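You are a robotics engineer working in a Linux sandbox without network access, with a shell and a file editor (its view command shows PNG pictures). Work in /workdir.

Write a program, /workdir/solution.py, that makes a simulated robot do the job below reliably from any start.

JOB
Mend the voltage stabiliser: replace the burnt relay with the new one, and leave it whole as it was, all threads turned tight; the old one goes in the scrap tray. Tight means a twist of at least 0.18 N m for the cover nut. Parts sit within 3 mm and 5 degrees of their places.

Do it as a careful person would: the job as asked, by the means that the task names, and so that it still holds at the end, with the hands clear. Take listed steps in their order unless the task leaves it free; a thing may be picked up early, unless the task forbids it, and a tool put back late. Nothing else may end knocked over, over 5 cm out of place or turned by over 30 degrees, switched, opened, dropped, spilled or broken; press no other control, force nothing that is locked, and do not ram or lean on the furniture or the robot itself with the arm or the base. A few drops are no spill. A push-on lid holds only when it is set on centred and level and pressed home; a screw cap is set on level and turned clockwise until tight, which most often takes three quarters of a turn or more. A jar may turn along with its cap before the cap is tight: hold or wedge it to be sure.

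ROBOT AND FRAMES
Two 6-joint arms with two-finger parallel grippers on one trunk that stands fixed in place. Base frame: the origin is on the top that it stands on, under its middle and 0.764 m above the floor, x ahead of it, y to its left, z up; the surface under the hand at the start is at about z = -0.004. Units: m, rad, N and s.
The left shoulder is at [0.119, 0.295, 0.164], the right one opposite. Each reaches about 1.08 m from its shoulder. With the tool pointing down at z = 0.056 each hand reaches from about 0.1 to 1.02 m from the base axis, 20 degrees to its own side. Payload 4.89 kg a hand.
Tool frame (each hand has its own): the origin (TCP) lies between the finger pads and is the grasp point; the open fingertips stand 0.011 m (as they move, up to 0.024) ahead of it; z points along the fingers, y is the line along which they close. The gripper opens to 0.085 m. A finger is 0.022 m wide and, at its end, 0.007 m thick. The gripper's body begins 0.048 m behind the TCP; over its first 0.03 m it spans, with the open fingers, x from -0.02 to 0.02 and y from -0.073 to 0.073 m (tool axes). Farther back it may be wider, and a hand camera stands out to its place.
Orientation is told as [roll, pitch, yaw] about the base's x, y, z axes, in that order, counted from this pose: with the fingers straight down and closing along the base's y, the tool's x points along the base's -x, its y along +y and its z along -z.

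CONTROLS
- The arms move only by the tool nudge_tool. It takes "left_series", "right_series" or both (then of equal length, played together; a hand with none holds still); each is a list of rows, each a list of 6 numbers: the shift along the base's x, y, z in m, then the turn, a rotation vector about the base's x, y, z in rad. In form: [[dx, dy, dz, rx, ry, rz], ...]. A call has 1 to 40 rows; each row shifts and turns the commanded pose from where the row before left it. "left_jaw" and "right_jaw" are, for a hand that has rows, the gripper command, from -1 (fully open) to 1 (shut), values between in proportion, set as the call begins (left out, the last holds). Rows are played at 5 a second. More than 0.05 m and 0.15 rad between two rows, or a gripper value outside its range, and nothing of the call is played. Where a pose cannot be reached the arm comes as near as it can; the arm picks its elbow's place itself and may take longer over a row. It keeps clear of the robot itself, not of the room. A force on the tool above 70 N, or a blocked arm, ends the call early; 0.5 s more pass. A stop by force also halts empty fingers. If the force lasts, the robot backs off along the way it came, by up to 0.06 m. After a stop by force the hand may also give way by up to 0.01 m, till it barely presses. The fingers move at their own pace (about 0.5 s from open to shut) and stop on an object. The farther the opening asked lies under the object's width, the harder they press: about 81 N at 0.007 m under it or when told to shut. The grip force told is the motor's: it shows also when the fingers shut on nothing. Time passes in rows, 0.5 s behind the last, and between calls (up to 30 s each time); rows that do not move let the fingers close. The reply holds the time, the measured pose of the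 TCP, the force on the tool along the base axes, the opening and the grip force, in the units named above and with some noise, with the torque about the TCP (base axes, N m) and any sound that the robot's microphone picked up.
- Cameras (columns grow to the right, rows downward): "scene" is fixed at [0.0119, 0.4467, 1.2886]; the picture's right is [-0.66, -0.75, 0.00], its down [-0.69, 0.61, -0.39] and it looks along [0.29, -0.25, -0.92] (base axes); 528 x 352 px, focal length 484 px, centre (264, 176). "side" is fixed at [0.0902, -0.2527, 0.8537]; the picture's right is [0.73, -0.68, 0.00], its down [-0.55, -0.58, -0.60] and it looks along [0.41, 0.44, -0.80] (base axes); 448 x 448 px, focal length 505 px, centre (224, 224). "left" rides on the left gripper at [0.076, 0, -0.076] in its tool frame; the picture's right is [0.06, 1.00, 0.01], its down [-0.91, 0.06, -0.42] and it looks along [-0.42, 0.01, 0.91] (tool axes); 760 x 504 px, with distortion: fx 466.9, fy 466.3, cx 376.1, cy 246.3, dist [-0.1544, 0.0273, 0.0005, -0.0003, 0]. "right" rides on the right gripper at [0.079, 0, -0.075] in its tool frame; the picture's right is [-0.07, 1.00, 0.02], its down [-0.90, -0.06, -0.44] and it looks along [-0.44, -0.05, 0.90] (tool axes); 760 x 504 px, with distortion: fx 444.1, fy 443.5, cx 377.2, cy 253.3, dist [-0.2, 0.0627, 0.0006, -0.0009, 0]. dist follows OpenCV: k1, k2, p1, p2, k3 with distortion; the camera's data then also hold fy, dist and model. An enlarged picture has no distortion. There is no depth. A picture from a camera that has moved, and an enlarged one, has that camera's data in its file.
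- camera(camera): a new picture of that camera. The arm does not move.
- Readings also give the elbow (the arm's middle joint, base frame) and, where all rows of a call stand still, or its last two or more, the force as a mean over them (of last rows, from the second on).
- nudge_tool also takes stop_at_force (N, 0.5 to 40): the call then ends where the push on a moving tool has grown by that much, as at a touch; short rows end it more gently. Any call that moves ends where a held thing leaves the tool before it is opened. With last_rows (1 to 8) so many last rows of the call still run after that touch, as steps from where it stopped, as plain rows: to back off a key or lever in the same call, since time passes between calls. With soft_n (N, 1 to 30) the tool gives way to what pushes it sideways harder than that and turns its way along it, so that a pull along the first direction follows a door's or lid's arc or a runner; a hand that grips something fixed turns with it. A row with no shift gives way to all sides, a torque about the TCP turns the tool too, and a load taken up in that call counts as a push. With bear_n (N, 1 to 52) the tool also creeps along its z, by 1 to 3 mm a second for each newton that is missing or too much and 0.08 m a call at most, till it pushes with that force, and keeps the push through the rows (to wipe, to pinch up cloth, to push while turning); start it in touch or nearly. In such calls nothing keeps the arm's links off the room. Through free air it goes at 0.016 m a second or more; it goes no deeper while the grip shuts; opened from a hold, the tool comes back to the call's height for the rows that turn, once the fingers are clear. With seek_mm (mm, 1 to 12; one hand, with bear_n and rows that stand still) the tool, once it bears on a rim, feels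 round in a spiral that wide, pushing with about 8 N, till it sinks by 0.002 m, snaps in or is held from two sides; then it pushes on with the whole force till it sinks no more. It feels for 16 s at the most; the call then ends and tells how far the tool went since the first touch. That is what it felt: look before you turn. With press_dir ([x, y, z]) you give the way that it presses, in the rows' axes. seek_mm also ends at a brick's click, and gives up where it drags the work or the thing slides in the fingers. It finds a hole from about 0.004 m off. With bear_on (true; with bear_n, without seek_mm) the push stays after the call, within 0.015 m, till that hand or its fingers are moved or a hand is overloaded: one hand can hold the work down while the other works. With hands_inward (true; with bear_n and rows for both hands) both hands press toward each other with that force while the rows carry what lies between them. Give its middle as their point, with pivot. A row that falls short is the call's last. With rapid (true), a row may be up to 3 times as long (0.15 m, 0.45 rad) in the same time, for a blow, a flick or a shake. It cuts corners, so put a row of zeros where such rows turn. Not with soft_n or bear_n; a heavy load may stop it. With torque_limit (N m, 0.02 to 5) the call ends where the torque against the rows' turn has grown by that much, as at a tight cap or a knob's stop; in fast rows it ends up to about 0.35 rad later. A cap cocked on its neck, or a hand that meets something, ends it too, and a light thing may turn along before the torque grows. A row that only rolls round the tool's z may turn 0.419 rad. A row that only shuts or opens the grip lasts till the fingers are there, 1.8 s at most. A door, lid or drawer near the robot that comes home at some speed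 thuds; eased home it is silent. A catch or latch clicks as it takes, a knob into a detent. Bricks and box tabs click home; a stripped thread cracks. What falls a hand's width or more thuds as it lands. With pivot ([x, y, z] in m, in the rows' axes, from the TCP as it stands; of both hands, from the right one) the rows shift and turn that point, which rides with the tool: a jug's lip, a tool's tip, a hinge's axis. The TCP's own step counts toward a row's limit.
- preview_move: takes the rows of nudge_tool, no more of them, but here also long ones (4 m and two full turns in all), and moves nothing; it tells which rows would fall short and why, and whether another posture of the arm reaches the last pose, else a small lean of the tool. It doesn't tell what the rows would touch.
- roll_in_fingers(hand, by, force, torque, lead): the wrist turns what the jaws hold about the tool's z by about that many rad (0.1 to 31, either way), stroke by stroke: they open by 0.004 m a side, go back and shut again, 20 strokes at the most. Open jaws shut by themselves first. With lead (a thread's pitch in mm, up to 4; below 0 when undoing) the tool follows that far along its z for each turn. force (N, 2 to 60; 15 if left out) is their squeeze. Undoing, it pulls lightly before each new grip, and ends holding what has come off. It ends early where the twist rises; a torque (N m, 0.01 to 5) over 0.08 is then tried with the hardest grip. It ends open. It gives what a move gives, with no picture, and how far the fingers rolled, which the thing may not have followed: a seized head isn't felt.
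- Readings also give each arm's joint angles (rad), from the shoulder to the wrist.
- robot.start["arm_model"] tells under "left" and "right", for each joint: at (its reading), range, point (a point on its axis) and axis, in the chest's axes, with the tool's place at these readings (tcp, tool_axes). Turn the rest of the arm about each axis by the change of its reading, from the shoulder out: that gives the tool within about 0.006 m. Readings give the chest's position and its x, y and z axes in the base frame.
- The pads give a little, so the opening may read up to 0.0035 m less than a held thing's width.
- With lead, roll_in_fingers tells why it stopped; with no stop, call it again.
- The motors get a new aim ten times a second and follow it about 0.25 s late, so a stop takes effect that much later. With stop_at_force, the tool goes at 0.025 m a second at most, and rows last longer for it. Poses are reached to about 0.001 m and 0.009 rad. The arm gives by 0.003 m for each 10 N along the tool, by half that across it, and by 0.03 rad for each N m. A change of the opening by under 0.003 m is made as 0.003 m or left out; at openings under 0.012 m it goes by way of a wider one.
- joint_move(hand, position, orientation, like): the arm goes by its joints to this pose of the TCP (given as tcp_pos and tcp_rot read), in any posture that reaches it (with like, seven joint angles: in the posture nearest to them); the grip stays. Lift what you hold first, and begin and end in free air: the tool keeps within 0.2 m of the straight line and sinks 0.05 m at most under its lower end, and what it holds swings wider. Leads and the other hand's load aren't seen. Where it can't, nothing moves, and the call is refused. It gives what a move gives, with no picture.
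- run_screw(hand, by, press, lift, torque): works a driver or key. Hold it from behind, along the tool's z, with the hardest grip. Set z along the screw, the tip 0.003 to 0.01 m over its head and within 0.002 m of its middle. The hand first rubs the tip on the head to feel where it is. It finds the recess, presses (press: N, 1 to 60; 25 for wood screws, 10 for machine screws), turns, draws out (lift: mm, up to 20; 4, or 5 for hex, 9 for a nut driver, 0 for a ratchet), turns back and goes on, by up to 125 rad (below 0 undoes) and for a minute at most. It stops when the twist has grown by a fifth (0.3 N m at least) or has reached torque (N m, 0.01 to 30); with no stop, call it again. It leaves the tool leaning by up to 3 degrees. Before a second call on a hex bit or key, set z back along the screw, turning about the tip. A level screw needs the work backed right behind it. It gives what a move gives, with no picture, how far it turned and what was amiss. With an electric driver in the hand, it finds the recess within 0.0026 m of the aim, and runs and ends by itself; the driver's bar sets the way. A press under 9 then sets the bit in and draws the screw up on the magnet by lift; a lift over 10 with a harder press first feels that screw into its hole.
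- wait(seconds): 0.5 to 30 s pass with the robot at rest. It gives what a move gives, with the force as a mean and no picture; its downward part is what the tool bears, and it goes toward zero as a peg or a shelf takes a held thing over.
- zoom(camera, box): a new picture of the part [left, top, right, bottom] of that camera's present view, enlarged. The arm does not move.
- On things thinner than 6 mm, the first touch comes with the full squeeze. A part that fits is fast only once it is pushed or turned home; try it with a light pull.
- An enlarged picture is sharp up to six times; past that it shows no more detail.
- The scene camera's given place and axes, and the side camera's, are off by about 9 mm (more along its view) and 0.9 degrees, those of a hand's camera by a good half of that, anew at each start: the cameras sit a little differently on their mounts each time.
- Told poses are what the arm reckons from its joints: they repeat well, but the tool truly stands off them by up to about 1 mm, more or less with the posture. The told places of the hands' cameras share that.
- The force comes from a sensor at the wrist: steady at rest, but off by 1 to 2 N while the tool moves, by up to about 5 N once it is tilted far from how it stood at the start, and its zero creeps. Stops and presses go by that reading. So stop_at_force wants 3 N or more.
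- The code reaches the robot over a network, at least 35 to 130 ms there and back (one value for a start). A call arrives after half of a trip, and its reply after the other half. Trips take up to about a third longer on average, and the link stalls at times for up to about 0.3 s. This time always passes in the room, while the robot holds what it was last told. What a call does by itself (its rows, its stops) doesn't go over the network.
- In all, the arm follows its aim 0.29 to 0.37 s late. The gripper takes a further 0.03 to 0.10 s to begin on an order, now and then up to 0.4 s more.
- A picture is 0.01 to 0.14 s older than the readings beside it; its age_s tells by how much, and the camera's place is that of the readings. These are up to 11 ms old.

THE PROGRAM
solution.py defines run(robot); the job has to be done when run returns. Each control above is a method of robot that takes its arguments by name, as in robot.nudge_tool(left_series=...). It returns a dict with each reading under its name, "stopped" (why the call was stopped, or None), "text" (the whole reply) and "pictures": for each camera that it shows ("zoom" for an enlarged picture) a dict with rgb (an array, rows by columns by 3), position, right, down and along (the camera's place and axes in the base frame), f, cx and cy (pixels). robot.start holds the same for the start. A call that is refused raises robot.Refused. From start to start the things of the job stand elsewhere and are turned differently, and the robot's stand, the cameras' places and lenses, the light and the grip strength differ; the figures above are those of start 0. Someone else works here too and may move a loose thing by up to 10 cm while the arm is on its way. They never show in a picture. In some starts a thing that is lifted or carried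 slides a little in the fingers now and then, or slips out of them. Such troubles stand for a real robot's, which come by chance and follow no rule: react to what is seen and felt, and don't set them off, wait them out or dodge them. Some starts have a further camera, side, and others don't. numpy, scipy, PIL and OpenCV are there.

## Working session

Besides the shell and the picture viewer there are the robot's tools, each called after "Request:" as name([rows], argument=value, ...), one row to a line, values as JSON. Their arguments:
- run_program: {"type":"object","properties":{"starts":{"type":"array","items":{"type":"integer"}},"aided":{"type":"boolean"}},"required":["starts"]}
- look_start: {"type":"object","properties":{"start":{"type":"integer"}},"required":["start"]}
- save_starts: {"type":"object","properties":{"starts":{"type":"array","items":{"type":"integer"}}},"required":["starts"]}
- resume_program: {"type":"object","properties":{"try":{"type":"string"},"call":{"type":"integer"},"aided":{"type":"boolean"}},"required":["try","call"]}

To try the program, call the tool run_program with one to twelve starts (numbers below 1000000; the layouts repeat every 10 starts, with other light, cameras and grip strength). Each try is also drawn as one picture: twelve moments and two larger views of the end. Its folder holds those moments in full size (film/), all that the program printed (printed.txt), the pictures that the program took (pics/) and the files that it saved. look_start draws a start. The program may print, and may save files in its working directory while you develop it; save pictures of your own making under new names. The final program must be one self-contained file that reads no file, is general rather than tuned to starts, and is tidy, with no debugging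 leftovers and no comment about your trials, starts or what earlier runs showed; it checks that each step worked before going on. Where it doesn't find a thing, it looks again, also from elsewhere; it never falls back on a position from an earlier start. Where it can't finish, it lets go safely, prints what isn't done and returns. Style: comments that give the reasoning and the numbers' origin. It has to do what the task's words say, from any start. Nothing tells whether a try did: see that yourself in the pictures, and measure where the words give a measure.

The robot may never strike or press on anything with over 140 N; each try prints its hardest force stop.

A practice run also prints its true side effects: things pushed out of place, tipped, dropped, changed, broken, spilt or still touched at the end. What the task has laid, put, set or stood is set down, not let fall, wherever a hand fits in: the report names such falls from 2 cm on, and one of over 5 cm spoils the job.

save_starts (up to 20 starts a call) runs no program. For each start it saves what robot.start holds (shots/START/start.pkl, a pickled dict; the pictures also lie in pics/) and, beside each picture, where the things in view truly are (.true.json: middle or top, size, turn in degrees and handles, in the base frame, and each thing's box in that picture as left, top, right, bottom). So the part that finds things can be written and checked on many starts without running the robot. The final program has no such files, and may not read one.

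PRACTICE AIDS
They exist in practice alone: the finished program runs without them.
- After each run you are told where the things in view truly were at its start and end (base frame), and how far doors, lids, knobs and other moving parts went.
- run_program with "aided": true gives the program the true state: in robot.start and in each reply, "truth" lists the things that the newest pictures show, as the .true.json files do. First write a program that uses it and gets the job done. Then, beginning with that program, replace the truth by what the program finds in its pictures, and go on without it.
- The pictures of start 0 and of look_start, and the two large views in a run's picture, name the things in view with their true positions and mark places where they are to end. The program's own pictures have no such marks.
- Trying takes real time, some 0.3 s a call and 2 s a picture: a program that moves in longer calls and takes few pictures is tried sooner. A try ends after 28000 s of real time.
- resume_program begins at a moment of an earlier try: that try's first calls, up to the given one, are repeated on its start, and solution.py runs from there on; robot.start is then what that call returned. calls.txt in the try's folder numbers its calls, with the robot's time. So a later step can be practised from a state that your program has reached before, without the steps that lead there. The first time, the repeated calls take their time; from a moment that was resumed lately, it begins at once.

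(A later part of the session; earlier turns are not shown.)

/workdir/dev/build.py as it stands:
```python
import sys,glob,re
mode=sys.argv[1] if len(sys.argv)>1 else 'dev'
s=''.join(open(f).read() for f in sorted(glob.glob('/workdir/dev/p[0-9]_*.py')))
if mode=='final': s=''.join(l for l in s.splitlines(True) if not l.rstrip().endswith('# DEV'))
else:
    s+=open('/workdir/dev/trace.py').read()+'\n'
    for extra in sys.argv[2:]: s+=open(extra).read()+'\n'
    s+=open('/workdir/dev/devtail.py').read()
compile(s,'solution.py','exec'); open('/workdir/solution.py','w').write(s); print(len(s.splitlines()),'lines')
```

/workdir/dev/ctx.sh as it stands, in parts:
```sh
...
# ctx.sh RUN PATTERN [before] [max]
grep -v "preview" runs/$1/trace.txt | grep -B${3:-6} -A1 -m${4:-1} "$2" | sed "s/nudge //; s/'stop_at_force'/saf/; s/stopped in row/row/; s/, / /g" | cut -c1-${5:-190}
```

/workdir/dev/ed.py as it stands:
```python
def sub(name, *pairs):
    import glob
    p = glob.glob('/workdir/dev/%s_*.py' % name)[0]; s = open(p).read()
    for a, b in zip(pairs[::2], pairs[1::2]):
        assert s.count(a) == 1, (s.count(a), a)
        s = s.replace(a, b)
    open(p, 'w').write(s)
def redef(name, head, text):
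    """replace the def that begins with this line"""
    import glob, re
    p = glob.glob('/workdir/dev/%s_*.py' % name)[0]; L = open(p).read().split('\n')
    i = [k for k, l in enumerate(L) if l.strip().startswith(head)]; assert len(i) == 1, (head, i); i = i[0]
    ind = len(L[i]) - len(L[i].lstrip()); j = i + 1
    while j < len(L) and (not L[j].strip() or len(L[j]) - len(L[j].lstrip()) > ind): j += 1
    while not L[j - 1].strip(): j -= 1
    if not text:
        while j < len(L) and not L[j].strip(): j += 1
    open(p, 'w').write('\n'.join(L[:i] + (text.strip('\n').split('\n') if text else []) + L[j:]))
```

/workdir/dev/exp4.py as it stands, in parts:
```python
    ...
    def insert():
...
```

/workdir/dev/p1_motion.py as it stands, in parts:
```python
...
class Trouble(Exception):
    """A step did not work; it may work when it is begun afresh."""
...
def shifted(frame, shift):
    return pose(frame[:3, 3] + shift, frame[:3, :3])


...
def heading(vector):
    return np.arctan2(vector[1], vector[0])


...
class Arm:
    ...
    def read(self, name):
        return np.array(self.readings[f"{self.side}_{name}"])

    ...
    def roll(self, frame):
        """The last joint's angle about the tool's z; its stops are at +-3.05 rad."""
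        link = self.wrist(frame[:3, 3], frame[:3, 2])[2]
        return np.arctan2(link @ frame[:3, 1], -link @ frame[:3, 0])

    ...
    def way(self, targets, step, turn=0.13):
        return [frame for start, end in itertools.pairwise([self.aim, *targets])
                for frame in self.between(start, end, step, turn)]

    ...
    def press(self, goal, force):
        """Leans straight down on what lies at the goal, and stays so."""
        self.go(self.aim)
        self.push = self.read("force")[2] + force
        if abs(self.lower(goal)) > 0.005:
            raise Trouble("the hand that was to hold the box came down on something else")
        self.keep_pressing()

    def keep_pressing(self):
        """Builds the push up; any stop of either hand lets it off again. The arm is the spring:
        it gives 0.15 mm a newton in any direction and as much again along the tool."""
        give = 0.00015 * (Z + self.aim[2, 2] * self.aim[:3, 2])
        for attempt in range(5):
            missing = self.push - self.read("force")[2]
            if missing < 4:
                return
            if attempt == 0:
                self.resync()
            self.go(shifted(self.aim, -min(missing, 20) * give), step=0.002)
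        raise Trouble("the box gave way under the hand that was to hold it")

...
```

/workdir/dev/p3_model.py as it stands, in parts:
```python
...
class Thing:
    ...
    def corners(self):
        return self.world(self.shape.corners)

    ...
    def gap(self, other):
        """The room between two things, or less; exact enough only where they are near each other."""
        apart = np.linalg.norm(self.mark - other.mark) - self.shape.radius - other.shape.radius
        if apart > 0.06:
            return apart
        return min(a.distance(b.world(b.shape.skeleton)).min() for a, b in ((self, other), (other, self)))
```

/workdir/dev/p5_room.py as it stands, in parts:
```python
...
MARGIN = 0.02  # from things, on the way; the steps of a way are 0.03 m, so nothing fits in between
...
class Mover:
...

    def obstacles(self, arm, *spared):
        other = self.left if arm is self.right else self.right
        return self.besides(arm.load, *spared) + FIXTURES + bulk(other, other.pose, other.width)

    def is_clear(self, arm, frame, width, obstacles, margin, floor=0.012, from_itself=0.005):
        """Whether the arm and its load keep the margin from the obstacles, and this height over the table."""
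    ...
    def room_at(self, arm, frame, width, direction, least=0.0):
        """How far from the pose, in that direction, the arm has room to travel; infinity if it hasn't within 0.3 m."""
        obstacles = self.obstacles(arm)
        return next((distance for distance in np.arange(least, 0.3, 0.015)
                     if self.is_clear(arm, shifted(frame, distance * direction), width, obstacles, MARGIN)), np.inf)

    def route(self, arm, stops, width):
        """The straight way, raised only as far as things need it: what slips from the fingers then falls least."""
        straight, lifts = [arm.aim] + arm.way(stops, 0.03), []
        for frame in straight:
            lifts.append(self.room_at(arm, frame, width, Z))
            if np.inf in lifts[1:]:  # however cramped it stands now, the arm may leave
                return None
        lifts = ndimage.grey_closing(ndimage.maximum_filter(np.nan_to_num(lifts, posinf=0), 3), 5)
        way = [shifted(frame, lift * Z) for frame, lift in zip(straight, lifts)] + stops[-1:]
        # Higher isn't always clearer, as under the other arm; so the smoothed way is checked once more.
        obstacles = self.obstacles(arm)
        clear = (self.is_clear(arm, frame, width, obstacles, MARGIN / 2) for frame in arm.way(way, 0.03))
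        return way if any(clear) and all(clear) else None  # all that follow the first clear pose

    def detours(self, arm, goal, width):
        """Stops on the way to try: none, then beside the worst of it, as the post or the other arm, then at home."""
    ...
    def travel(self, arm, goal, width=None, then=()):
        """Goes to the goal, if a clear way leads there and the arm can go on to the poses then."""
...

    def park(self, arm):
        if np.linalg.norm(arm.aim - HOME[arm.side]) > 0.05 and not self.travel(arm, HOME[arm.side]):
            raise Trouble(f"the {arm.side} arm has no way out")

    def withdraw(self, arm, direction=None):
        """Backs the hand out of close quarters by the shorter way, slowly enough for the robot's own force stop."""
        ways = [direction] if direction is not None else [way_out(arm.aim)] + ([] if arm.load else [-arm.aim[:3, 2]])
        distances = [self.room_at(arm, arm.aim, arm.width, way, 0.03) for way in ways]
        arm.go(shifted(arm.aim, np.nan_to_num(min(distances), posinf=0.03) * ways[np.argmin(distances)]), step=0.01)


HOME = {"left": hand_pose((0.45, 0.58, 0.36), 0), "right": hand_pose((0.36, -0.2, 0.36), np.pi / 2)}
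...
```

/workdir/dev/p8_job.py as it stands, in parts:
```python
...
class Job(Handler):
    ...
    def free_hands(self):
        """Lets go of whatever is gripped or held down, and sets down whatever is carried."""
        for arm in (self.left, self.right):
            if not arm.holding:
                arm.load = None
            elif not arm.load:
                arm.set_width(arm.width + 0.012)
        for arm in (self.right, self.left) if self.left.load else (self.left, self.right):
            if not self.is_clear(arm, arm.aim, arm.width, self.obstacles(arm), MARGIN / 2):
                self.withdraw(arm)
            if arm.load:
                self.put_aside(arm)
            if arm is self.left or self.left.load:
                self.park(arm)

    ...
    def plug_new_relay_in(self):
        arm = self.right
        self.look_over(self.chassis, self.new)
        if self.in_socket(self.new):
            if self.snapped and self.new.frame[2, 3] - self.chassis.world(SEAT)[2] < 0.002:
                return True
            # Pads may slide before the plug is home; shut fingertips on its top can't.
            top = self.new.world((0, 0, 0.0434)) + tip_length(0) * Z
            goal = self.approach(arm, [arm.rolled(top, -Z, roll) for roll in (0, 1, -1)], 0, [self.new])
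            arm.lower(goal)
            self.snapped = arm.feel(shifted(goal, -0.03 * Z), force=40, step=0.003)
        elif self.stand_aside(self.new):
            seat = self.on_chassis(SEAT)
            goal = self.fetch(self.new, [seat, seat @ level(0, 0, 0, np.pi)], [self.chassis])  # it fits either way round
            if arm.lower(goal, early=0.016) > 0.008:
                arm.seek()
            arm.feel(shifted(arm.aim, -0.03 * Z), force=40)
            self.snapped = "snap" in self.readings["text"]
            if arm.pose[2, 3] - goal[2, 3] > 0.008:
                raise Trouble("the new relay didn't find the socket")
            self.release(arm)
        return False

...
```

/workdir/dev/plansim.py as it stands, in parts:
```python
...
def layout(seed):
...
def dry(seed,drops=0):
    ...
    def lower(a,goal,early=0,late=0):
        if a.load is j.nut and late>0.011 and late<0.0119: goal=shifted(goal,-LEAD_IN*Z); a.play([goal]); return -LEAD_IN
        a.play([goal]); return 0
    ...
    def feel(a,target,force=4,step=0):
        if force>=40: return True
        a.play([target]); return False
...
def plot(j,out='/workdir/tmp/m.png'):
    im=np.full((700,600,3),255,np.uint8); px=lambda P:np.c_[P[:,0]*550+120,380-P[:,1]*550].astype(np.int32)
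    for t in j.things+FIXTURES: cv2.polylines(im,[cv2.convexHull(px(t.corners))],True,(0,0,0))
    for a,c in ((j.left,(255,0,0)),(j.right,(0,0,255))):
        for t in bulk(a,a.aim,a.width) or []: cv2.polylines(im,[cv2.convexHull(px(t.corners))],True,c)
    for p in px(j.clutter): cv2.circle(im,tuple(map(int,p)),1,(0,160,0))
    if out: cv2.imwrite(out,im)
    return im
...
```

```bash
cd /workdir && grep -B1 "'stop_at_force': 40" runs/024_start37/trace.txt | grep -v '^--' | sed "s/nudge //; s/'stop_at_force'/saf/; s/stopped in row/row/; s/, / /g" | cut -c1-260; for r in runs/024_start3[0269] runs/023_start2[0-2]; do echo $r; grep -B1 "'stop_at_force': 40" $r/trace.txt | grep -v '^--' | sed "s/nudge //; s/'stop_at_force'/saf/; s/stopped in row/row/; s/, / /g" | cut -c1-260; done
```

```text
#312 t603 r [0.4081 0.0412 0.0679] [-0.01 -0.004 1.478] F [4.2 3.6 0.7] T [-0.02 -0.21 -0.04] w 0.0317 93.6   
#313 t606 r [0.4083 0.0411 0.066] [-0.003 0.002 1.477] F [3.4 0.8 0.5] T [0.03 -0.03 0.0] w 0.0317 94.0 {saf: 40} row 10 (right hand): TOUCH 
#332 t640 r [0.4075 0.0405 0.0901] [-0.002 -0.004 0.688] F [-0.4 -0.2 0.8] T [0.02 -0.05 0.02] w 0.0 74.8 {saf: 4} row 5 (right hand): TOUCH 
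#333 t643 r [0.4083 0.041 0.0903] [0.003 0.004 0.688] F [0.6 0.6 3.2] T [0.07 -0.02 0.02] w 0.0 74.0 {saf: 40} row 8 (right hand): TOUCH 
#351 t678 r [0.4084 0.0396 0.0904] [-0.003 -0.002 0.693] F [-0.1 -0.2 0.6] T [0.02 0.01 0.03] w 0.0 77.9 {saf: 4} row 5 (right hand): TOUCH 
#352 t680 r [0.4086 0.0403 0.0902] [-0.005 0.009 0.686] F [0.6 0.3 2.0] T [0.07 -0.1 0.04] w 0.0 72.2 {saf: 40} row 8 (right hand): TOUCH 
#370 t716 r [0.4075 0.0419 0.0902] [0.0 0.0 0.686] F [0.2 0.0 1.1] T [-0.01 0.02 0.03] w 0.0 68.4 {saf: 4} row 5 (right hand): TOUCH 
#371 t718 r [0.4083 0.0418 0.0898] [0.003 0.007 0.688] F [0.4 0.9 2.7] T [0.0 -0.13 0.01] w 0.0 68.1 {saf: 40} row 8 (right hand): TOUCH 
#389 t752 r [0.4076 0.041 0.0901] [0.002 -0.002 0.691] F [-0.5 -0.4 1.0] T [0.04 -0.07 0.03] w 0.0 74.7 {saf: 4} row 5 (right hand): TOUCH 
#390 t755 r [0.4079 0.0411 0.0899] [0.003 0.005 0.691] F [0.5 0.2 2.2] T [0.07 -0.12 0.02] w 0.0 80.5 {saf: 40} row 8 (right hand): TOUCH 
#408 t789 r [0.4079 0.0411 0.0898] [0.0 0.002 0.688] F [-0.4 -0.4 0.9] T [0.05 -0.06 0.03] w 0.0 74.3 {saf: 4} row 4 (right hand): TOUCH 
#409 t791 r [0.4089 0.041 0.0896] [0.002 0.003 0.688] F [0.7 0.3 1.9] T [0.11 -0.11 0.03] w 0.0 74.2 {saf: 40} row 8 (right hand): TOUCH 
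#427 t826 r [0.4079 0.0395 0.0899] [0.0 0.0 0.686] F [-0.5 -0.5 0.6] T [0.07 -0.07 0.01] w 0.0 74.7 {saf: 4} row 5 (right hand): TOUCH 
#428 t828 r [0.4082 0.0403 0.0895] [0.0 0.0 0.686] F [0.6 0.4 1.9] T [0.07 -0.02 0.02] w 0.0 73.8 {saf: 40} row 8 (right hand): TOUCH 
#446 t863 r [0.4094 0.0408 0.0896] [-0.001 0.0 0.691] F [-0.8 -0.2 1.2] T [0.02 -0.09 0.03] w 0.0 74.2 {saf: 4} row 5 (right hand): TOUCH 
#447 t865 r [0.4093 0.0412 0.0893] [-0.004 0.006 0.691] F [-0.1 0.9 2.5] T [0.04 -0.12 0.03] w 0.0 78.4 {saf: 40} row 8 (right hand): TOUCH 
#465 t900 r [0.4081 0.0409 0.0892] [-0.002 -0.002 0.688] F [0.3 -0.4 1.4] T [0.04 0.04 0.03] w 0.0 74.6 {saf: 4} row 5 (right hand): TOUCH 
#466 t903 r [0.4083 0.0412 0.089] [-0.002 0.004 0.686] F [0.3 0.9 2.6] T [0.04 -0.11 0.02] w 0.0 83.5 {saf: 40} row 8 (right hand): TOUCH 
#484 t937 r [0.4087 0.0413 0.0892] [0.003 0.002 0.688] F [-0.6 0.4 0.5] T [-0.05 -0.09 0.02] w 0.0 75.1 {saf: 4} row 5 (right hand): TOUCH 
#485 t940 r [0.4085 0.0415 0.0885] [-0.002 0.004 0.688] F [-0.5 0.9 1.2] T [-0.08 -0.14 0.01] w 0.0 73.4 {saf: 40} heard: snap | row 8 (right hand): TOUCH 
runs/024_start30
#309 t593 r [0.3731 0.1164 0.0633] [-0.002 0.008 1.173] F [-1.5 -7.5 4.0] T [-0.24 0.03 -0.2] w 0.0328 85.9   
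#310 t596 r [0.3734 0.1172 0.0597] [-0.002 0.012 1.175] F [1.8 -3.3 -0.8] T [-0.18 0.06 0.01] w 0.0328 86.0 {saf: 40} row 11 (right hand): TOUCH 
#338 t658 r [0.3723 0.1168 0.087] [0.0 -0.002 0.826] F [0.7 -0.1 0.6] T [0.02 0.11 0.04] w 0.0 66.5 {saf: 4} row 5 (right hand): TOUCH 
#339 t661 r [0.3726 0.1172 0.0869] [-0.002 0.004 0.824] F [1.1 0.2 2.3] T [0.07 0.12 0.03] w 0.0 66.3 {saf: 40} row 8 (right hand): TOUCH 
runs/024_start32
#292 t540 r [0.3958 0.0709 0.0668] [0.002 -0.003 1.246] F [1.5 0.8 -2.7] T [-0.04 0.29 -0.03] w 0.0336 65.0 {saf: 4} row 8 (right hand): TOUCH 
#293 t543 r [0.3957 0.0709 0.0607] [0.002 -0.003 1.246] F [0.3 0.7 0.9] T [-0.05 0.16 0.0] w 0.0336 65.3 {saf: 40} heard: snap | row 14 (right hand): TOUCH 
runs/024_start36
#421 t760 r [0.3237 -0.0432 0.0649] [-0.002 0.003 2.039] F [0.7 1.0 -2.6] T [-0.02 -0.01 -0.01] w 0.0321 62.9 {saf: 4} row 7 (right hand): TOUCH 
#422 t763 r [0.324 -0.0433 0.0577] [0.001 0.0 2.038] F [-0.3 -0.2 0.9] T [-0.11 0.0 -0.04] w 0.0321 62.6 {saf: 40} heard: snap | row 12 (right hand): TOUCH 
runs/024_start39
#314 t652 r [0.3838 0.1013 0.0592] [-0.005 -0.007 1.731] F [1.8 3.2 2.1] T [0.09 -0.13 -0.07] w 0.0336 47.1   
#315 t655 r [0.384 0.1015 0.0566] [0.0 -0.003 1.735] F [2.2 4.0 0.3] T [0.05 -0.12 -0.02] w 0.0336 46.5 {saf: 40} heard: snap | row 11 (right hand): TOUCH 
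runs/023_start20
#322 t610 r [0.3806 0.1135 0.0615] [0.003 0.0 1.199] F [0.0 -0.2 0.0] T [0.04 0.05 0.02] w 0.0327 64.8 {'bear_n': 8 'seek_mm': 4} the right tool went since the first touch: [-0.0027 0.0027 -0.0045] | heard: snap | row 3 (right hand): it sank and bears again or
#323 t613 r [0.3808 0.1136 0.06] [0.0 -0.005 1.199] F [-0.6 -0.1 1.5] T [0.03 -0.13 0.01] w 0.0327 64.8 {saf: 40} row 10 (right hand): TOUCH 
#342 t647 r [0.3802 0.114 0.0853] [0.006 -0.002 0.813] F [-0.4 -0.7 0.4] T [0.11 -0.06 0.0] w 0.0 52.7 {saf: 4} row 5 (right hand): TOUCH 
#343 t649 r [0.38 0.114 0.0853] [-0.004 -0.003 0.813] F [-0.9 -1.0 1.3] T [0.13 -0.07 -0.01] w 0.0 52.1 {saf: 40} row 8 (right hand): TOUCH 
runs/023_start21
#299 t567 r [0.39 0.0707 0.0582] [0.003 0.0 1.683] F [0.0 -0.9 3.0] T [-0.08 0.04 -0.13] w 0.0324 71.7   
#300 t570 r [0.3907 0.0712 0.0541] [0.002 -0.004 1.688] F [-0.6 -0.4 2.2] T [-0.02 -0.02 0.0] w 0.0324 71.3 {saf: 40} heard: snap | row 11 (right hand): TOUCH 
runs/023_start22
#299 t584 r [0.3919 0.0717 0.0672] [-0.005 0.002 1.234] F [-0.4 -0.3 3.5] T [-0.25 0.02 0.0] w 0.0336 85.5   
#300 t587 r [0.3923 0.0718 0.0619] [0.0 0.003 1.232] F [0.4 0.8 0.1] T [-0.28 0.07 -0.02] w 0.0336 86.4 {saf: 40} heard: snap | row 12 (right hand): TOUCH 
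```

```bash
cd /workdir && cat > tmp/v1.py <<'E'
__name__='x'
exec(open('/workdir/dev/plansim.py').read())
import builtins
P=builtins.print
np.set_printoptions(suppress=True,precision=3,linewidth=200)
ims=[]
for seed in (23,35):
    r,j=dry(seed)
    a=j.left
    P(seed,r['bad'],'left',a.aim[:3,3],a.roll(a.aim),a.roll(HOME['left']),'right',j.right.aim[:3,3],j.right.roll(j.right.aim))
    for stops in j.detours(a,HOME['left'],a.width):
        straight=[a.aim]+a.way([*stops,HOME['left']],0.03)
        P(stops and stops[0][:3,3],np.array([j.room_at(a,f,a.width,Z) for f in straight][:10]))
    ims.append(plot(j,None))
cv2.imwrite('tmp/m.png',np.hstack(ims))
E
OMP_NUM_THREADS=1 python tmp/v1.py
```

```text
23 put_nut_on left [0.306 0.195 0.13 ] -0.8088133175826322 0.7124569898141432 right [0.399 0.215 0.102] -2.25
[] [0.      inf 0.285 0.27  0.225 0.195 0.    0.    0.    0.   ]
[0.287 0.191 0.144] [0.    0.    0.285 0.24  0.225 0.195 0.18  0.    0.    0.   ]
[0.259 0.162 0.144] [0.    0.    0.    0.    0.255 0.21  0.195 0.18  0.165 0.   ]
[0.175 0.219 0.144] [0. 0. 0. 0. 0. 0. 0. 0. 0. 0.]
[0.45 0.58 0.36] [0.      inf 0.285 0.27  0.225 0.195 0.    0.    0.    0.   ]
35 put_nut_on left [0.218 0.194 0.126] -1.4958795089816483 0.7131026343684415 right [0.319 0.183 0.098] -2.25
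[] [0.285 0.285 0.255 0.24  0.225 0.21  0.    0.    0.    0.   ]
[0.204 0.245 0.14 ] [0.285 0.    0.    0.06  0.06  0.    0.    0.    0.    0.   ]
[0.192 0.217 0.14 ] [0.285 0.    0.    0.    0.045 0.045 0.    0.    0.    0.   ]
[0.204 0.188 0.14 ] [0.285 0.    0.24  0.225 0.225 0.21  0.195 0.    0.    0.   ]
[0.176 0.273 0.14 ] [0.285 0.    0.    0.    0.    0.015 0.015   inf   inf   inf]
[0.152 0.217 0.14 ] [0.285 0.    0.    0.    0.    0.    0.    0.    0.      inf]
[0.092 0.217 0.14 ] [0.285 0.    0.    0.    0.    0.    0.    0.    0.    0.   ]
[0.45 0.58 0.36] [0.285 0.285 0.255 0.24  0.225 0.21  0.    0.    0.    0.   ]
```

View /workdir/tmp/m.png

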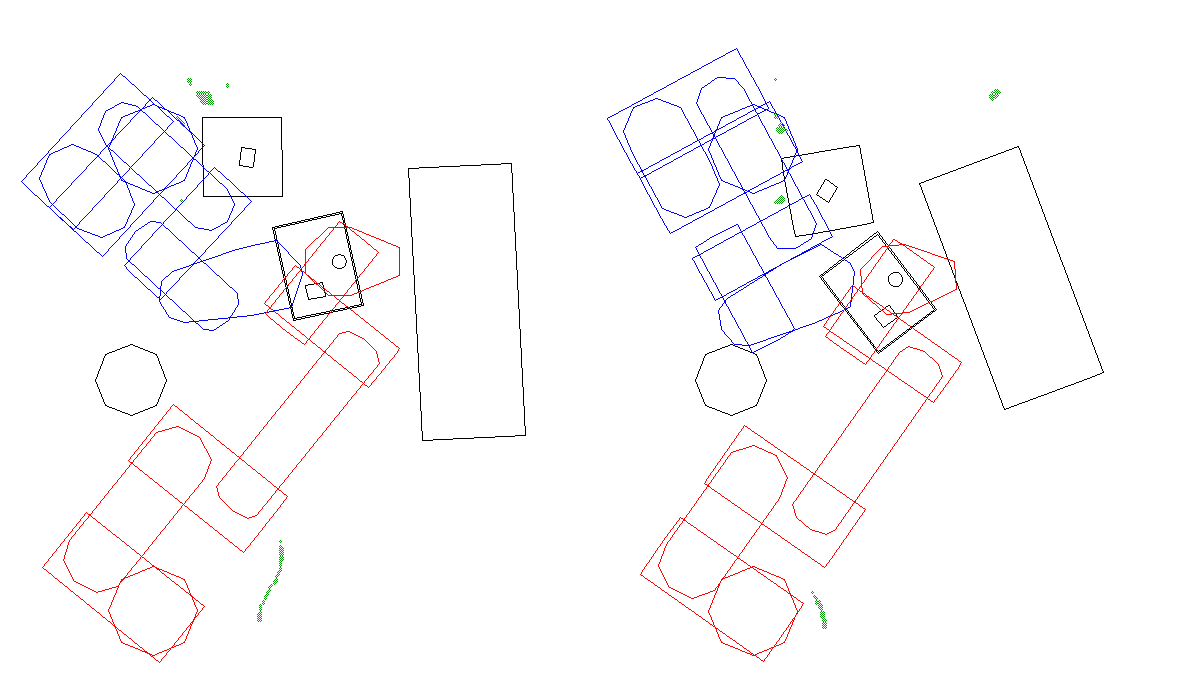

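```bash
cd /workdir && cat > tmp/e1.py <<'E'
import sys; sys.path.insert(0,'dev')
from ed import *
sub('p5','''        straight, lifts = [arm.aim] + arm.way(stops, 0.03), []
        for frame in straight:
            lifts.append(self.room_at(arm, frame, width, Z))
            if np.inf in lifts[1:]:  # however cramped it stands now, the arm may leave
                return None
        lifts = ndimage.grey_closing(ndimage.maximum_filter(np.nan_to_num(lifts, posinf=0), 3), 5)
''','''        straight, first = [arm.aim] + arm.way(stops, 0.03), self.room_at(arm, arm.aim, width, Z)
        lifts = [first if first < 0.1 else 0.0]  # however cramped it stands now, the arm may leave
        for frame in straight[1:]:
            lifts.append(self.room_at(arm, frame, width, Z))
            if lifts[-1] == np.inf:
                return None
        lifts = ndimage.grey_closing(ndimage.maximum_filter(lifts, 3), 5)
''',
'''    def obstacles(self, arm, *spared):
        other = self.left if arm is self.right else self.right
''','''    def other_than(self, arm):
        return self.left if arm is self.right else self.right

    def obstacles(self, arm, *spared):
        other = self.other_than(arm)
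''')
redef('p5','def park','''
    def get_clear(self, arm):
        if not self.is_clear(arm, arm.aim, arm.width, self.obstacles(arm), MARGIN / 2):
            self.withdraw(arm)

    def gets_home(self, arm):
        self.get_clear(arm)
        return np.linalg.norm(arm.aim - HOME[arm.side]) < 0.05 or self.travel(arm, HOME[arm.side])

    def park(self, arm):
        """Takes the arm out of the way. Where the other arm bars its way, that one goes first."""
        if not (self.gets_home(arm) or self.gets_home(self.other_than(arm)) and self.gets_home(arm)):
            raise Trouble(f"the {arm.side} arm has no way out")
''')
sub('p8','''            if not self.is_clear(arm, arm.aim, arm.width, self.obstacles(arm), MARGIN / 2):
                self.withdraw(arm)
''','''            self.get_clear(arm)
''',
'''            arm.lower(goal)
            self.snapped = arm.feel(shifted(goal, -0.03 * Z), force=40, step=0.003)
''','''            arm.press(goal, 60)  # a plug takes up to 49 N
            self.snapped = True
''',
'''            # Pads may slide before the plug is home; shut fingertips on its top can't.
''','''            # Pads may slide before the plug is home; shut fingertips on its top can't.
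''')
sub('p1','"the hand that was to hold the box came down on something else"','"the hand that was to press came down on something else"',
 '"the box gave way under the hand that was to hold it"','"the push didn\'t build up"')
E
python tmp/e1.py && time OMP_NUM_THREADS=1 python dev/plansim.py "[3,5,23,35,15,145,153,155,165,171,173,175,185,195,199,215,225,226,233,235,239,245,255,156]" 0
```

```text
156 scrap_old_relay cpu 23 rows 3307 the right hand has no room to get there.    at scrap_old_relay > pull_old_relay > approach
failed 1 of 24 cpu [15.25 17.75 24.53] rows [2223.5 2330.2 3307. ] pics [ 55.5  57.  111. ]
real	3m17.412s
user	6m18.226s
sys	0m0.124s
```

```bash
cd /workdir && cat > tmp/v1.py <<'E'
__name__='x'
exec(open('/workdir/dev/plansim.py').read())
import builtins
P=builtins.print
np.set_printoptions(suppress=True,precision=3,linewidth=200)
ims=[]
for seed in (156,0,1,2,3,4,5,6,7,8,9,6):
    j=layout(seed); L=j.things[0]
    P(seed,'leaflet gap %.3f'%L.gap(j.cover),'tray gap %.3f'%j.tray.gap(j.cover),'new gap %.3f'%j.new.gap(j.cover),'yaw %.0f'%np.degrees(heading(j.chassis.frame[:,0])),j.chassis.frame[:2,3],'leaflet top %.3f'%L.corners[:,2].max())
    ims.append(cv2.resize(plot(j,None),None,fx=.5,fy=.5,interpolation=cv2.INTER_AREA))
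cv2.imwrite('tmp/m.png',np.vstack([np.hstack(ims[i:i+4]) for i in (0,4,8)]))
E
OMP_NUM_THREADS=1 python tmp/v1.py
```

```text
156 leaflet gap 0.031 tray gap 0.087 new gap 0.073 yaw -42 [ 0.321 -0.057] leaflet top 0.269
0 leaflet gap 0.065 tray gap 0.023 new gap 0.082 yaw -110 [0.413 0.147] leaflet top 0.271
1 leaflet gap 0.093 tray gap 0.097 new gap 0.064 yaw -83 [0.401 0.113] leaflet top 0.265
2 leaflet gap 0.099 tray gap 0.041 new gap 0.104 yaw -108 [0.423 0.108] leaflet top 0.271
3 leaflet gap 0.108 tray gap 0.043 new gap 0.086 yaw -79 [0.35  0.202] leaflet top 0.271
4 leaflet gap 0.027 tray gap 0.024 new gap 0.098 yaw -115 [0.322 0.215] leaflet top 0.272
5 leaflet gap 0.038 tray gap 0.082 new gap 0.087 yaw -71 [0.307 0.156] leaflet top 0.266
6 leaflet gap 0.025 tray gap 0.083 new gap 0.080 yaw -64 [ 0.312 -0.001] leaflet top 0.269
7 leaflet gap 0.017 tray gap 0.094 new gap 0.046 yaw -94 [0.429 0.079] leaflet top 0.275
8 leaflet gap 0.027 tray gap 0.021 new gap 0.092 yaw -126 [0.45  0.086] leaflet top 0.274
9 leaflet gap 0.098 tray gap 0.080 new gap 0.060 yaw -80 [0.39  0.148] leaflet top 0.266
6 leaflet gap 0.025 tray gap 0.083 new gap 0.080 yaw -64 [ 0.312 -0.001] leaflet top 0.269
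```

View /workdir/tmp/m.png

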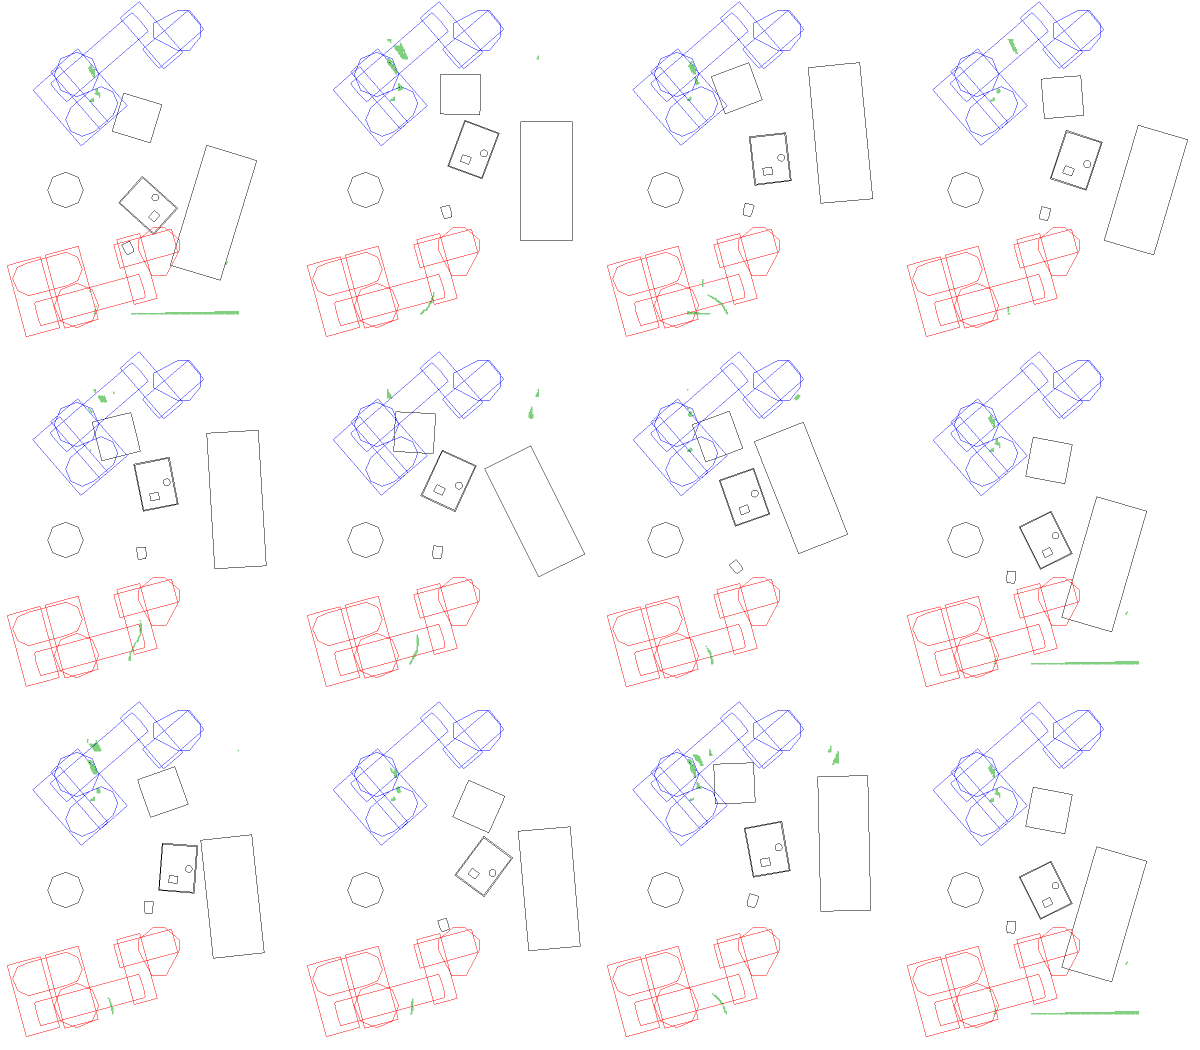

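View /workdir/start0/pics/000_side.png

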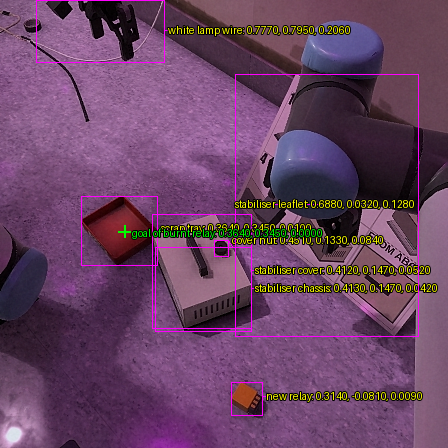

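```bash
cd /workdir && python dev/build.py && (NP=1 OMP_NUM_THREADS=1 nohup python dev/plansim.py "range(300,400)" 2 > tmp/ps_2.txt 2>&1 &) ; sleep 1
```

```text
1686 lines
```

Request:
run_program(starts=[23,33,35,37], aided=true)

```text
start 23: the program ran to its end; ended at 943 s after 484 calls; force stops 0; side effects: none; picture: runs/025_start23/film.png
truly, at the start (base frame, m): stabiliser chassis middle [0.35, 0.203, 0.041], turned -79.0 degrees; stabiliser cover middle [0.35, 0.203, 0.051], turned -79.0 degrees; new relay middle [0.297, -0.048, 0.01], turned -88.0 degrees; cover nut middle [0.389, 0.21, 0.083], turned -79.0 degrees; scrap top [0.208, 0.375, 0.001], turned -76.0 degrees; white lamp wire middle [0.64, 0.889, 0.207]
truly, at the end (base frame, m): stabiliser chassis middle [0.352, 0.202, 0.041], turned -80.0 degrees; stabiliser cover middle [0.353, 0.201, 0.051], turned -80.0 degrees; new relay middle [0.345, 0.158, 0.039], turned -79.0 degrees; cover nut middle [0.39, 0.209, 0.083], turned -89.0 degrees; burnt relay middle [0.202, 0.375, 0.022], turned 161.0 degrees; scrap top [0.208, 0.375, 0.001], turned -76.0 degrees; white lamp wire middle [0.64, 0.889, 0.207]; old tape strip middle [0.277, -0.363, -0.001]
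Beginning afresh: the cover slipped out of the fingers. | The stabiliser is mended.

start 33: the program ran to its end; ended at 916 s after 466 calls; force stops 0; side effects: none; picture: runs/025_start33/film.png
truly, at the start (base frame, m): stabiliser chassis middle [0.35, 0.203, 0.041], turned -79.0 degrees; stabiliser cover middle [0.35, 0.203, 0.051], turned -79.0 degrees; new relay middle [0.297, -0.047, 0.01], turned -88.0 degrees; cover nut middle [0.389, 0.21, 0.083], turned -79.0 degrees; scrap top [0.208, 0.375, 0.001], turned -76.0 degrees; scrap tray middle [0.208, 0.375, 0.012], turned -76.0 degrees; stabiliser leaflet middle [0.651, 0.175, 0.129], turned -87.0 degrees
truly, at the end (base frame, m): stabiliser chassis middle [0.35, 0.202, 0.041], turned -77.0 degrees; stabiliser cover middle [0.35, 0.203, 0.051], turned -77.0 degrees; new relay middle [0.345, 0.158, 0.04], turned -76.0 degrees; cover nut middle [0.388, 0.211, 0.083], turned -145.0 degrees; burnt relay middle [0.203, 0.375, 0.022], turned -178.0 degrees; scrap top [0.208, 0.375, 0.001], turned -76.0 degrees; white lamp wire middle [0.64, 0.889, 0.207]; old tape strip middle [0.277, -0.363, -0.001]
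The stabiliser is mended.

start 35: the program ran to its end; ended at 790 s after 417 calls; force stops 0; side effects: none; picture: runs/025_start35/film.png
truly, at the start (base frame, m): stabiliser chassis middle [0.307, 0.16, 0.036], turned -71.0 degrees; stabiliser cover middle [0.307, 0.16, 0.046], turned -71.0 degrees; new relay middle [0.278, -0.096, 0.004], turned -49.0 degrees; cover nut middle [0.345, 0.172, 0.078], turned -154.0 degrees; scrap top [0.213, 0.376, -0.005], turned -70.0 degrees; stabiliser leaflet middle [0.521, 0.196, 0.123], turned -68.0 degrees; scrap tray middle [0.213, 0.376, 0.005], turned -70.0 degrees; white lamp wire middle [0.572, 0.853, 0.201]
truly, at the end (base frame, m): stabiliser chassis middle [0.308, 0.159, 0.036], turned -72.0 degrees; stabiliser cover middle [0.309, 0.159, 0.046], turned -72.0 degrees; new relay middle [0.308, 0.115, 0.034], turned 109.0 degrees; cover nut middle [0.346, 0.172, 0.077], turned 36.0 degrees; burnt relay middle [0.211, 0.378, 0.016], turned 178.0 degrees; scrap top [0.213, 0.376, -0.005], turned -70.0 degrees; white lamp wire middle [0.572, 0.853, 0.201]
The stabiliser is mended.

start 37: the program ran to its end; ended at 879 s after 437 calls; force stops 0; side effects: none; picture: runs/025_start37/film.png
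truly, at the start (base frame, m): stabiliser chassis middle [0.428, 0.08, 0.044], turned -94.0 degrees; stabiliser cover middle [0.428, 0.08, 0.054], turned -94.0 degrees; new relay middle [0.321, -0.063, 0.013], turned -92.0 degrees; cover nut middle [0.467, 0.077, 0.087], turned 11.0 degrees; scrap top [0.373, 0.353, 0.004], turned -70.0 degrees; stabiliser leaflet middle [0.637, -0.025, 0.133], turned -84.0 degrees; scrap tray middle [0.373, 0.353, 0.015], turned -70.0 degrees
truly, at the end (base frame, m): stabiliser chassis middle [0.43, 0.08, 0.044], turned -98.0 degrees; stabiliser cover middle [0.43, 0.079, 0.054], turned -98.0 degrees; new relay middle [0.41, 0.041, 0.043], turned 84.0 degrees; cover nut middle [0.468, 0.075, 0.085], turned 30.0 degrees; burnt relay middle [0.374, 0.354, 0.025], turned -104.0 degrees; scrap top [0.374, 0.353, 0.004], turned -70.0 degrees; stabiliser leaflet middle [0.637, -0.025, 0.133], turned -84.0 degrees; scrap tray middle [0.374, 0.353, 0.015], turned -70.0 degrees
The stabiliser is mended.
```

```bash
cd /workdir && grep -A32 "'stop_at_force': 40" runs/025_start37/trace.txt | grep -v preview | sed "s/nudge //; s/'stop_at_force'/saf/; s/stopped in row/row/; s/, / /g" | cut -c1-200; grep -h twists runs/025*/trace.txt; cat tmp/ps_2.txt
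```

```text
#289 t568 r [0.4105 0.0407 0.0626] [-0.009 -0.002 1.481] F [2.6 -0.4 -0.4] T [0.23 -0.35 0.01] w 0.0317 93.0 {saf: 40} heard: snap | row 13 (right hand): TOUCH 
#290 t569 r [0.4086 0.0404 0.0627] [0.0 0.002 1.482] F [-0.2 0.1 0.1] T [0.0 -0.03 0.01] w 0.0499 0.0 {'right_jaw': -0.169}  
#291 t572 r [0.4086 0.0404 0.1078] [0.0 0.0 1.482] F [-0.5 0.1 -0.3] T [-0.01 -0.07 0.0] w 0.0499 0.0   
#293 t573 r [0.4085 0.0405 0.1221] [0.0 0.002 1.482] F [-0.1 -0.1 -0.9] T [0.02 -0.01 0.0] w 0.0499 0.0   
#294 t575 r [0.4085 0.0405 0.1221] [0.0 0.002 1.482] F [0.0 -0.1 -0.7] T [0.02 0.0 -0.01] w 0.0847 0.0 {'right_jaw': -1.0}  
#295 t579 r [0.4426 0.1164 0.1893] [0.002 -0.1 3.128] F [-0.5 -0.4 -0.2] T [0.07 -0.08 0.0] w 0.0847 0.0   
#298 t584 r [0.4126 0.1105 0.1895] [0.003 -0.103 1.23] F [0.3 -0.4 -0.4] T [0.07 0.05 0.03] w 0.0847 0.1   
#301 t589 r [0.4173 0.14 0.1893] [0.001 -0.099 -0.675] F [-0.1 -0.5 -0.6] T [0.06 -0.05 0.01] w 0.0847 0.0   
   refit chassis 0.82 543 @[430  81  44] tilt 0 ERR [-0.2  0.2 -0.4] yaw 0.1 truetilt 0
   refit new relay 0.72 83 @[410  41  42] tilt 0 ERR [-0.8  0.2 -1.2] yaw -0.5 truetilt 1
== done: plug the new relay in 589.3
#304 t594 r [0.4206 0.1389 0.19] [0.001 -0.099 -0.675] F [0.3 0.6 -0.6] T [-0.12 0.03 0.01] w 0.0847 0.0   
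#307 t599 r [0.4159 0.1086 0.19] [0.002 -0.102 1.22] F [-0.4 0.0 -0.5] T [0.01 -0.04 0.02] w 0.0847 0.0   
#310 t604 r [0.4457 0.1143 0.1898] [-0.002 -0.105 3.121] F [-0.6 -0.3 -1.0] T [0.06 -0.06 0.0] w 0.0847 0.1   
   refit chassis 0.81 528 @[430  81  43] tilt 0 ERR [-0.1  0.2 -0.9] yaw 0.1 truetilt 0
#313 t608 r [0.2557 0.0761 0.2322] [-0.004 -0.103 -2.91] F [0.1 0.3 -0.1] T [-0.01 0.02 0.0] w 0.0847 0.1   
#316 t614 r [0.2315 0.0676 0.2321] [0.002 -0.099 1.475] F [-0.3 -0.3 -0.1] T [0.07 -0.03 0.02] w 0.0847 0.0   
#319 t618 r [0.2301 0.093 0.2317] [0.004 -0.096 -0.428] F [-0.3 -0.9 0.1] T [0.12 -0.04 0.02] w 0.0847 0.1   
   refit cover 0.82 276 @[246  80  47] tilt 0 ERR [-0.   0.3 -0.5] yaw 0.6 truetilt 0
#322 t621 r [0.2301 0.093 0.2317] [0.004 -0.096 -0.428] F [-0.1 -1.2 -0.2] T [0.17 -0.03 0.03] w 0.0847 0.1   
#323 t623 r [0.2301 0.093 0.2317] [0.004 -0.096 -0.428] F [0.2 -0.9 0.0] T [0.12 0.01 0.03] w 0.0307 0.0 {'right_jaw': 0.283}  
#324 t627 r [0.2402 0.0806 0.1455] [0.0 -0.002 1.494] F [0.3 -0.1 0.1] T [0.02 0.05 0.02] w 0.0307 0.2   
   glance cover 0.85 68 @[246  80  47] tilt 0 ERR [-0.1  0.2 -0.5] yaw 0.6 truetilt 0
   twists 0.02 [ 0.01 -0.01] gap 0.1
   twists 0.01 [0.26 0.38 0.47] gap 0.0
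   twists -0.02 [0.15 0.27 0.27 0.44 0.5 ] gap 0.0
   twists -0.01 [0.03 0.03] gap 0.0
   twists 0.0 [0.31 0.38 0.45] gap 0.0
   twists 0.01 [0.17 0.2  0.23 0.26 0.39 0.42] gap 0.0
304 take_cover_off cpu 14 rows 1776 DROP cover [ 0.09  0.18 -0.  ] [0. 0. 1.] gap 0.028 the right hand has no room to get there.    at take_cover_off > stand_aside > take > grip > grip > approach
306 stand_new_relay_up cpu 983 rows 2241 DROP new relay [ 0.23 -0.13 -0.01] [0. 0. 1.] gap 0.027 the right arm has no way out.    at park DROP new relay [ 0.15 -0.16  0.04] [ 0.  0. -1.] gap 0.083
```

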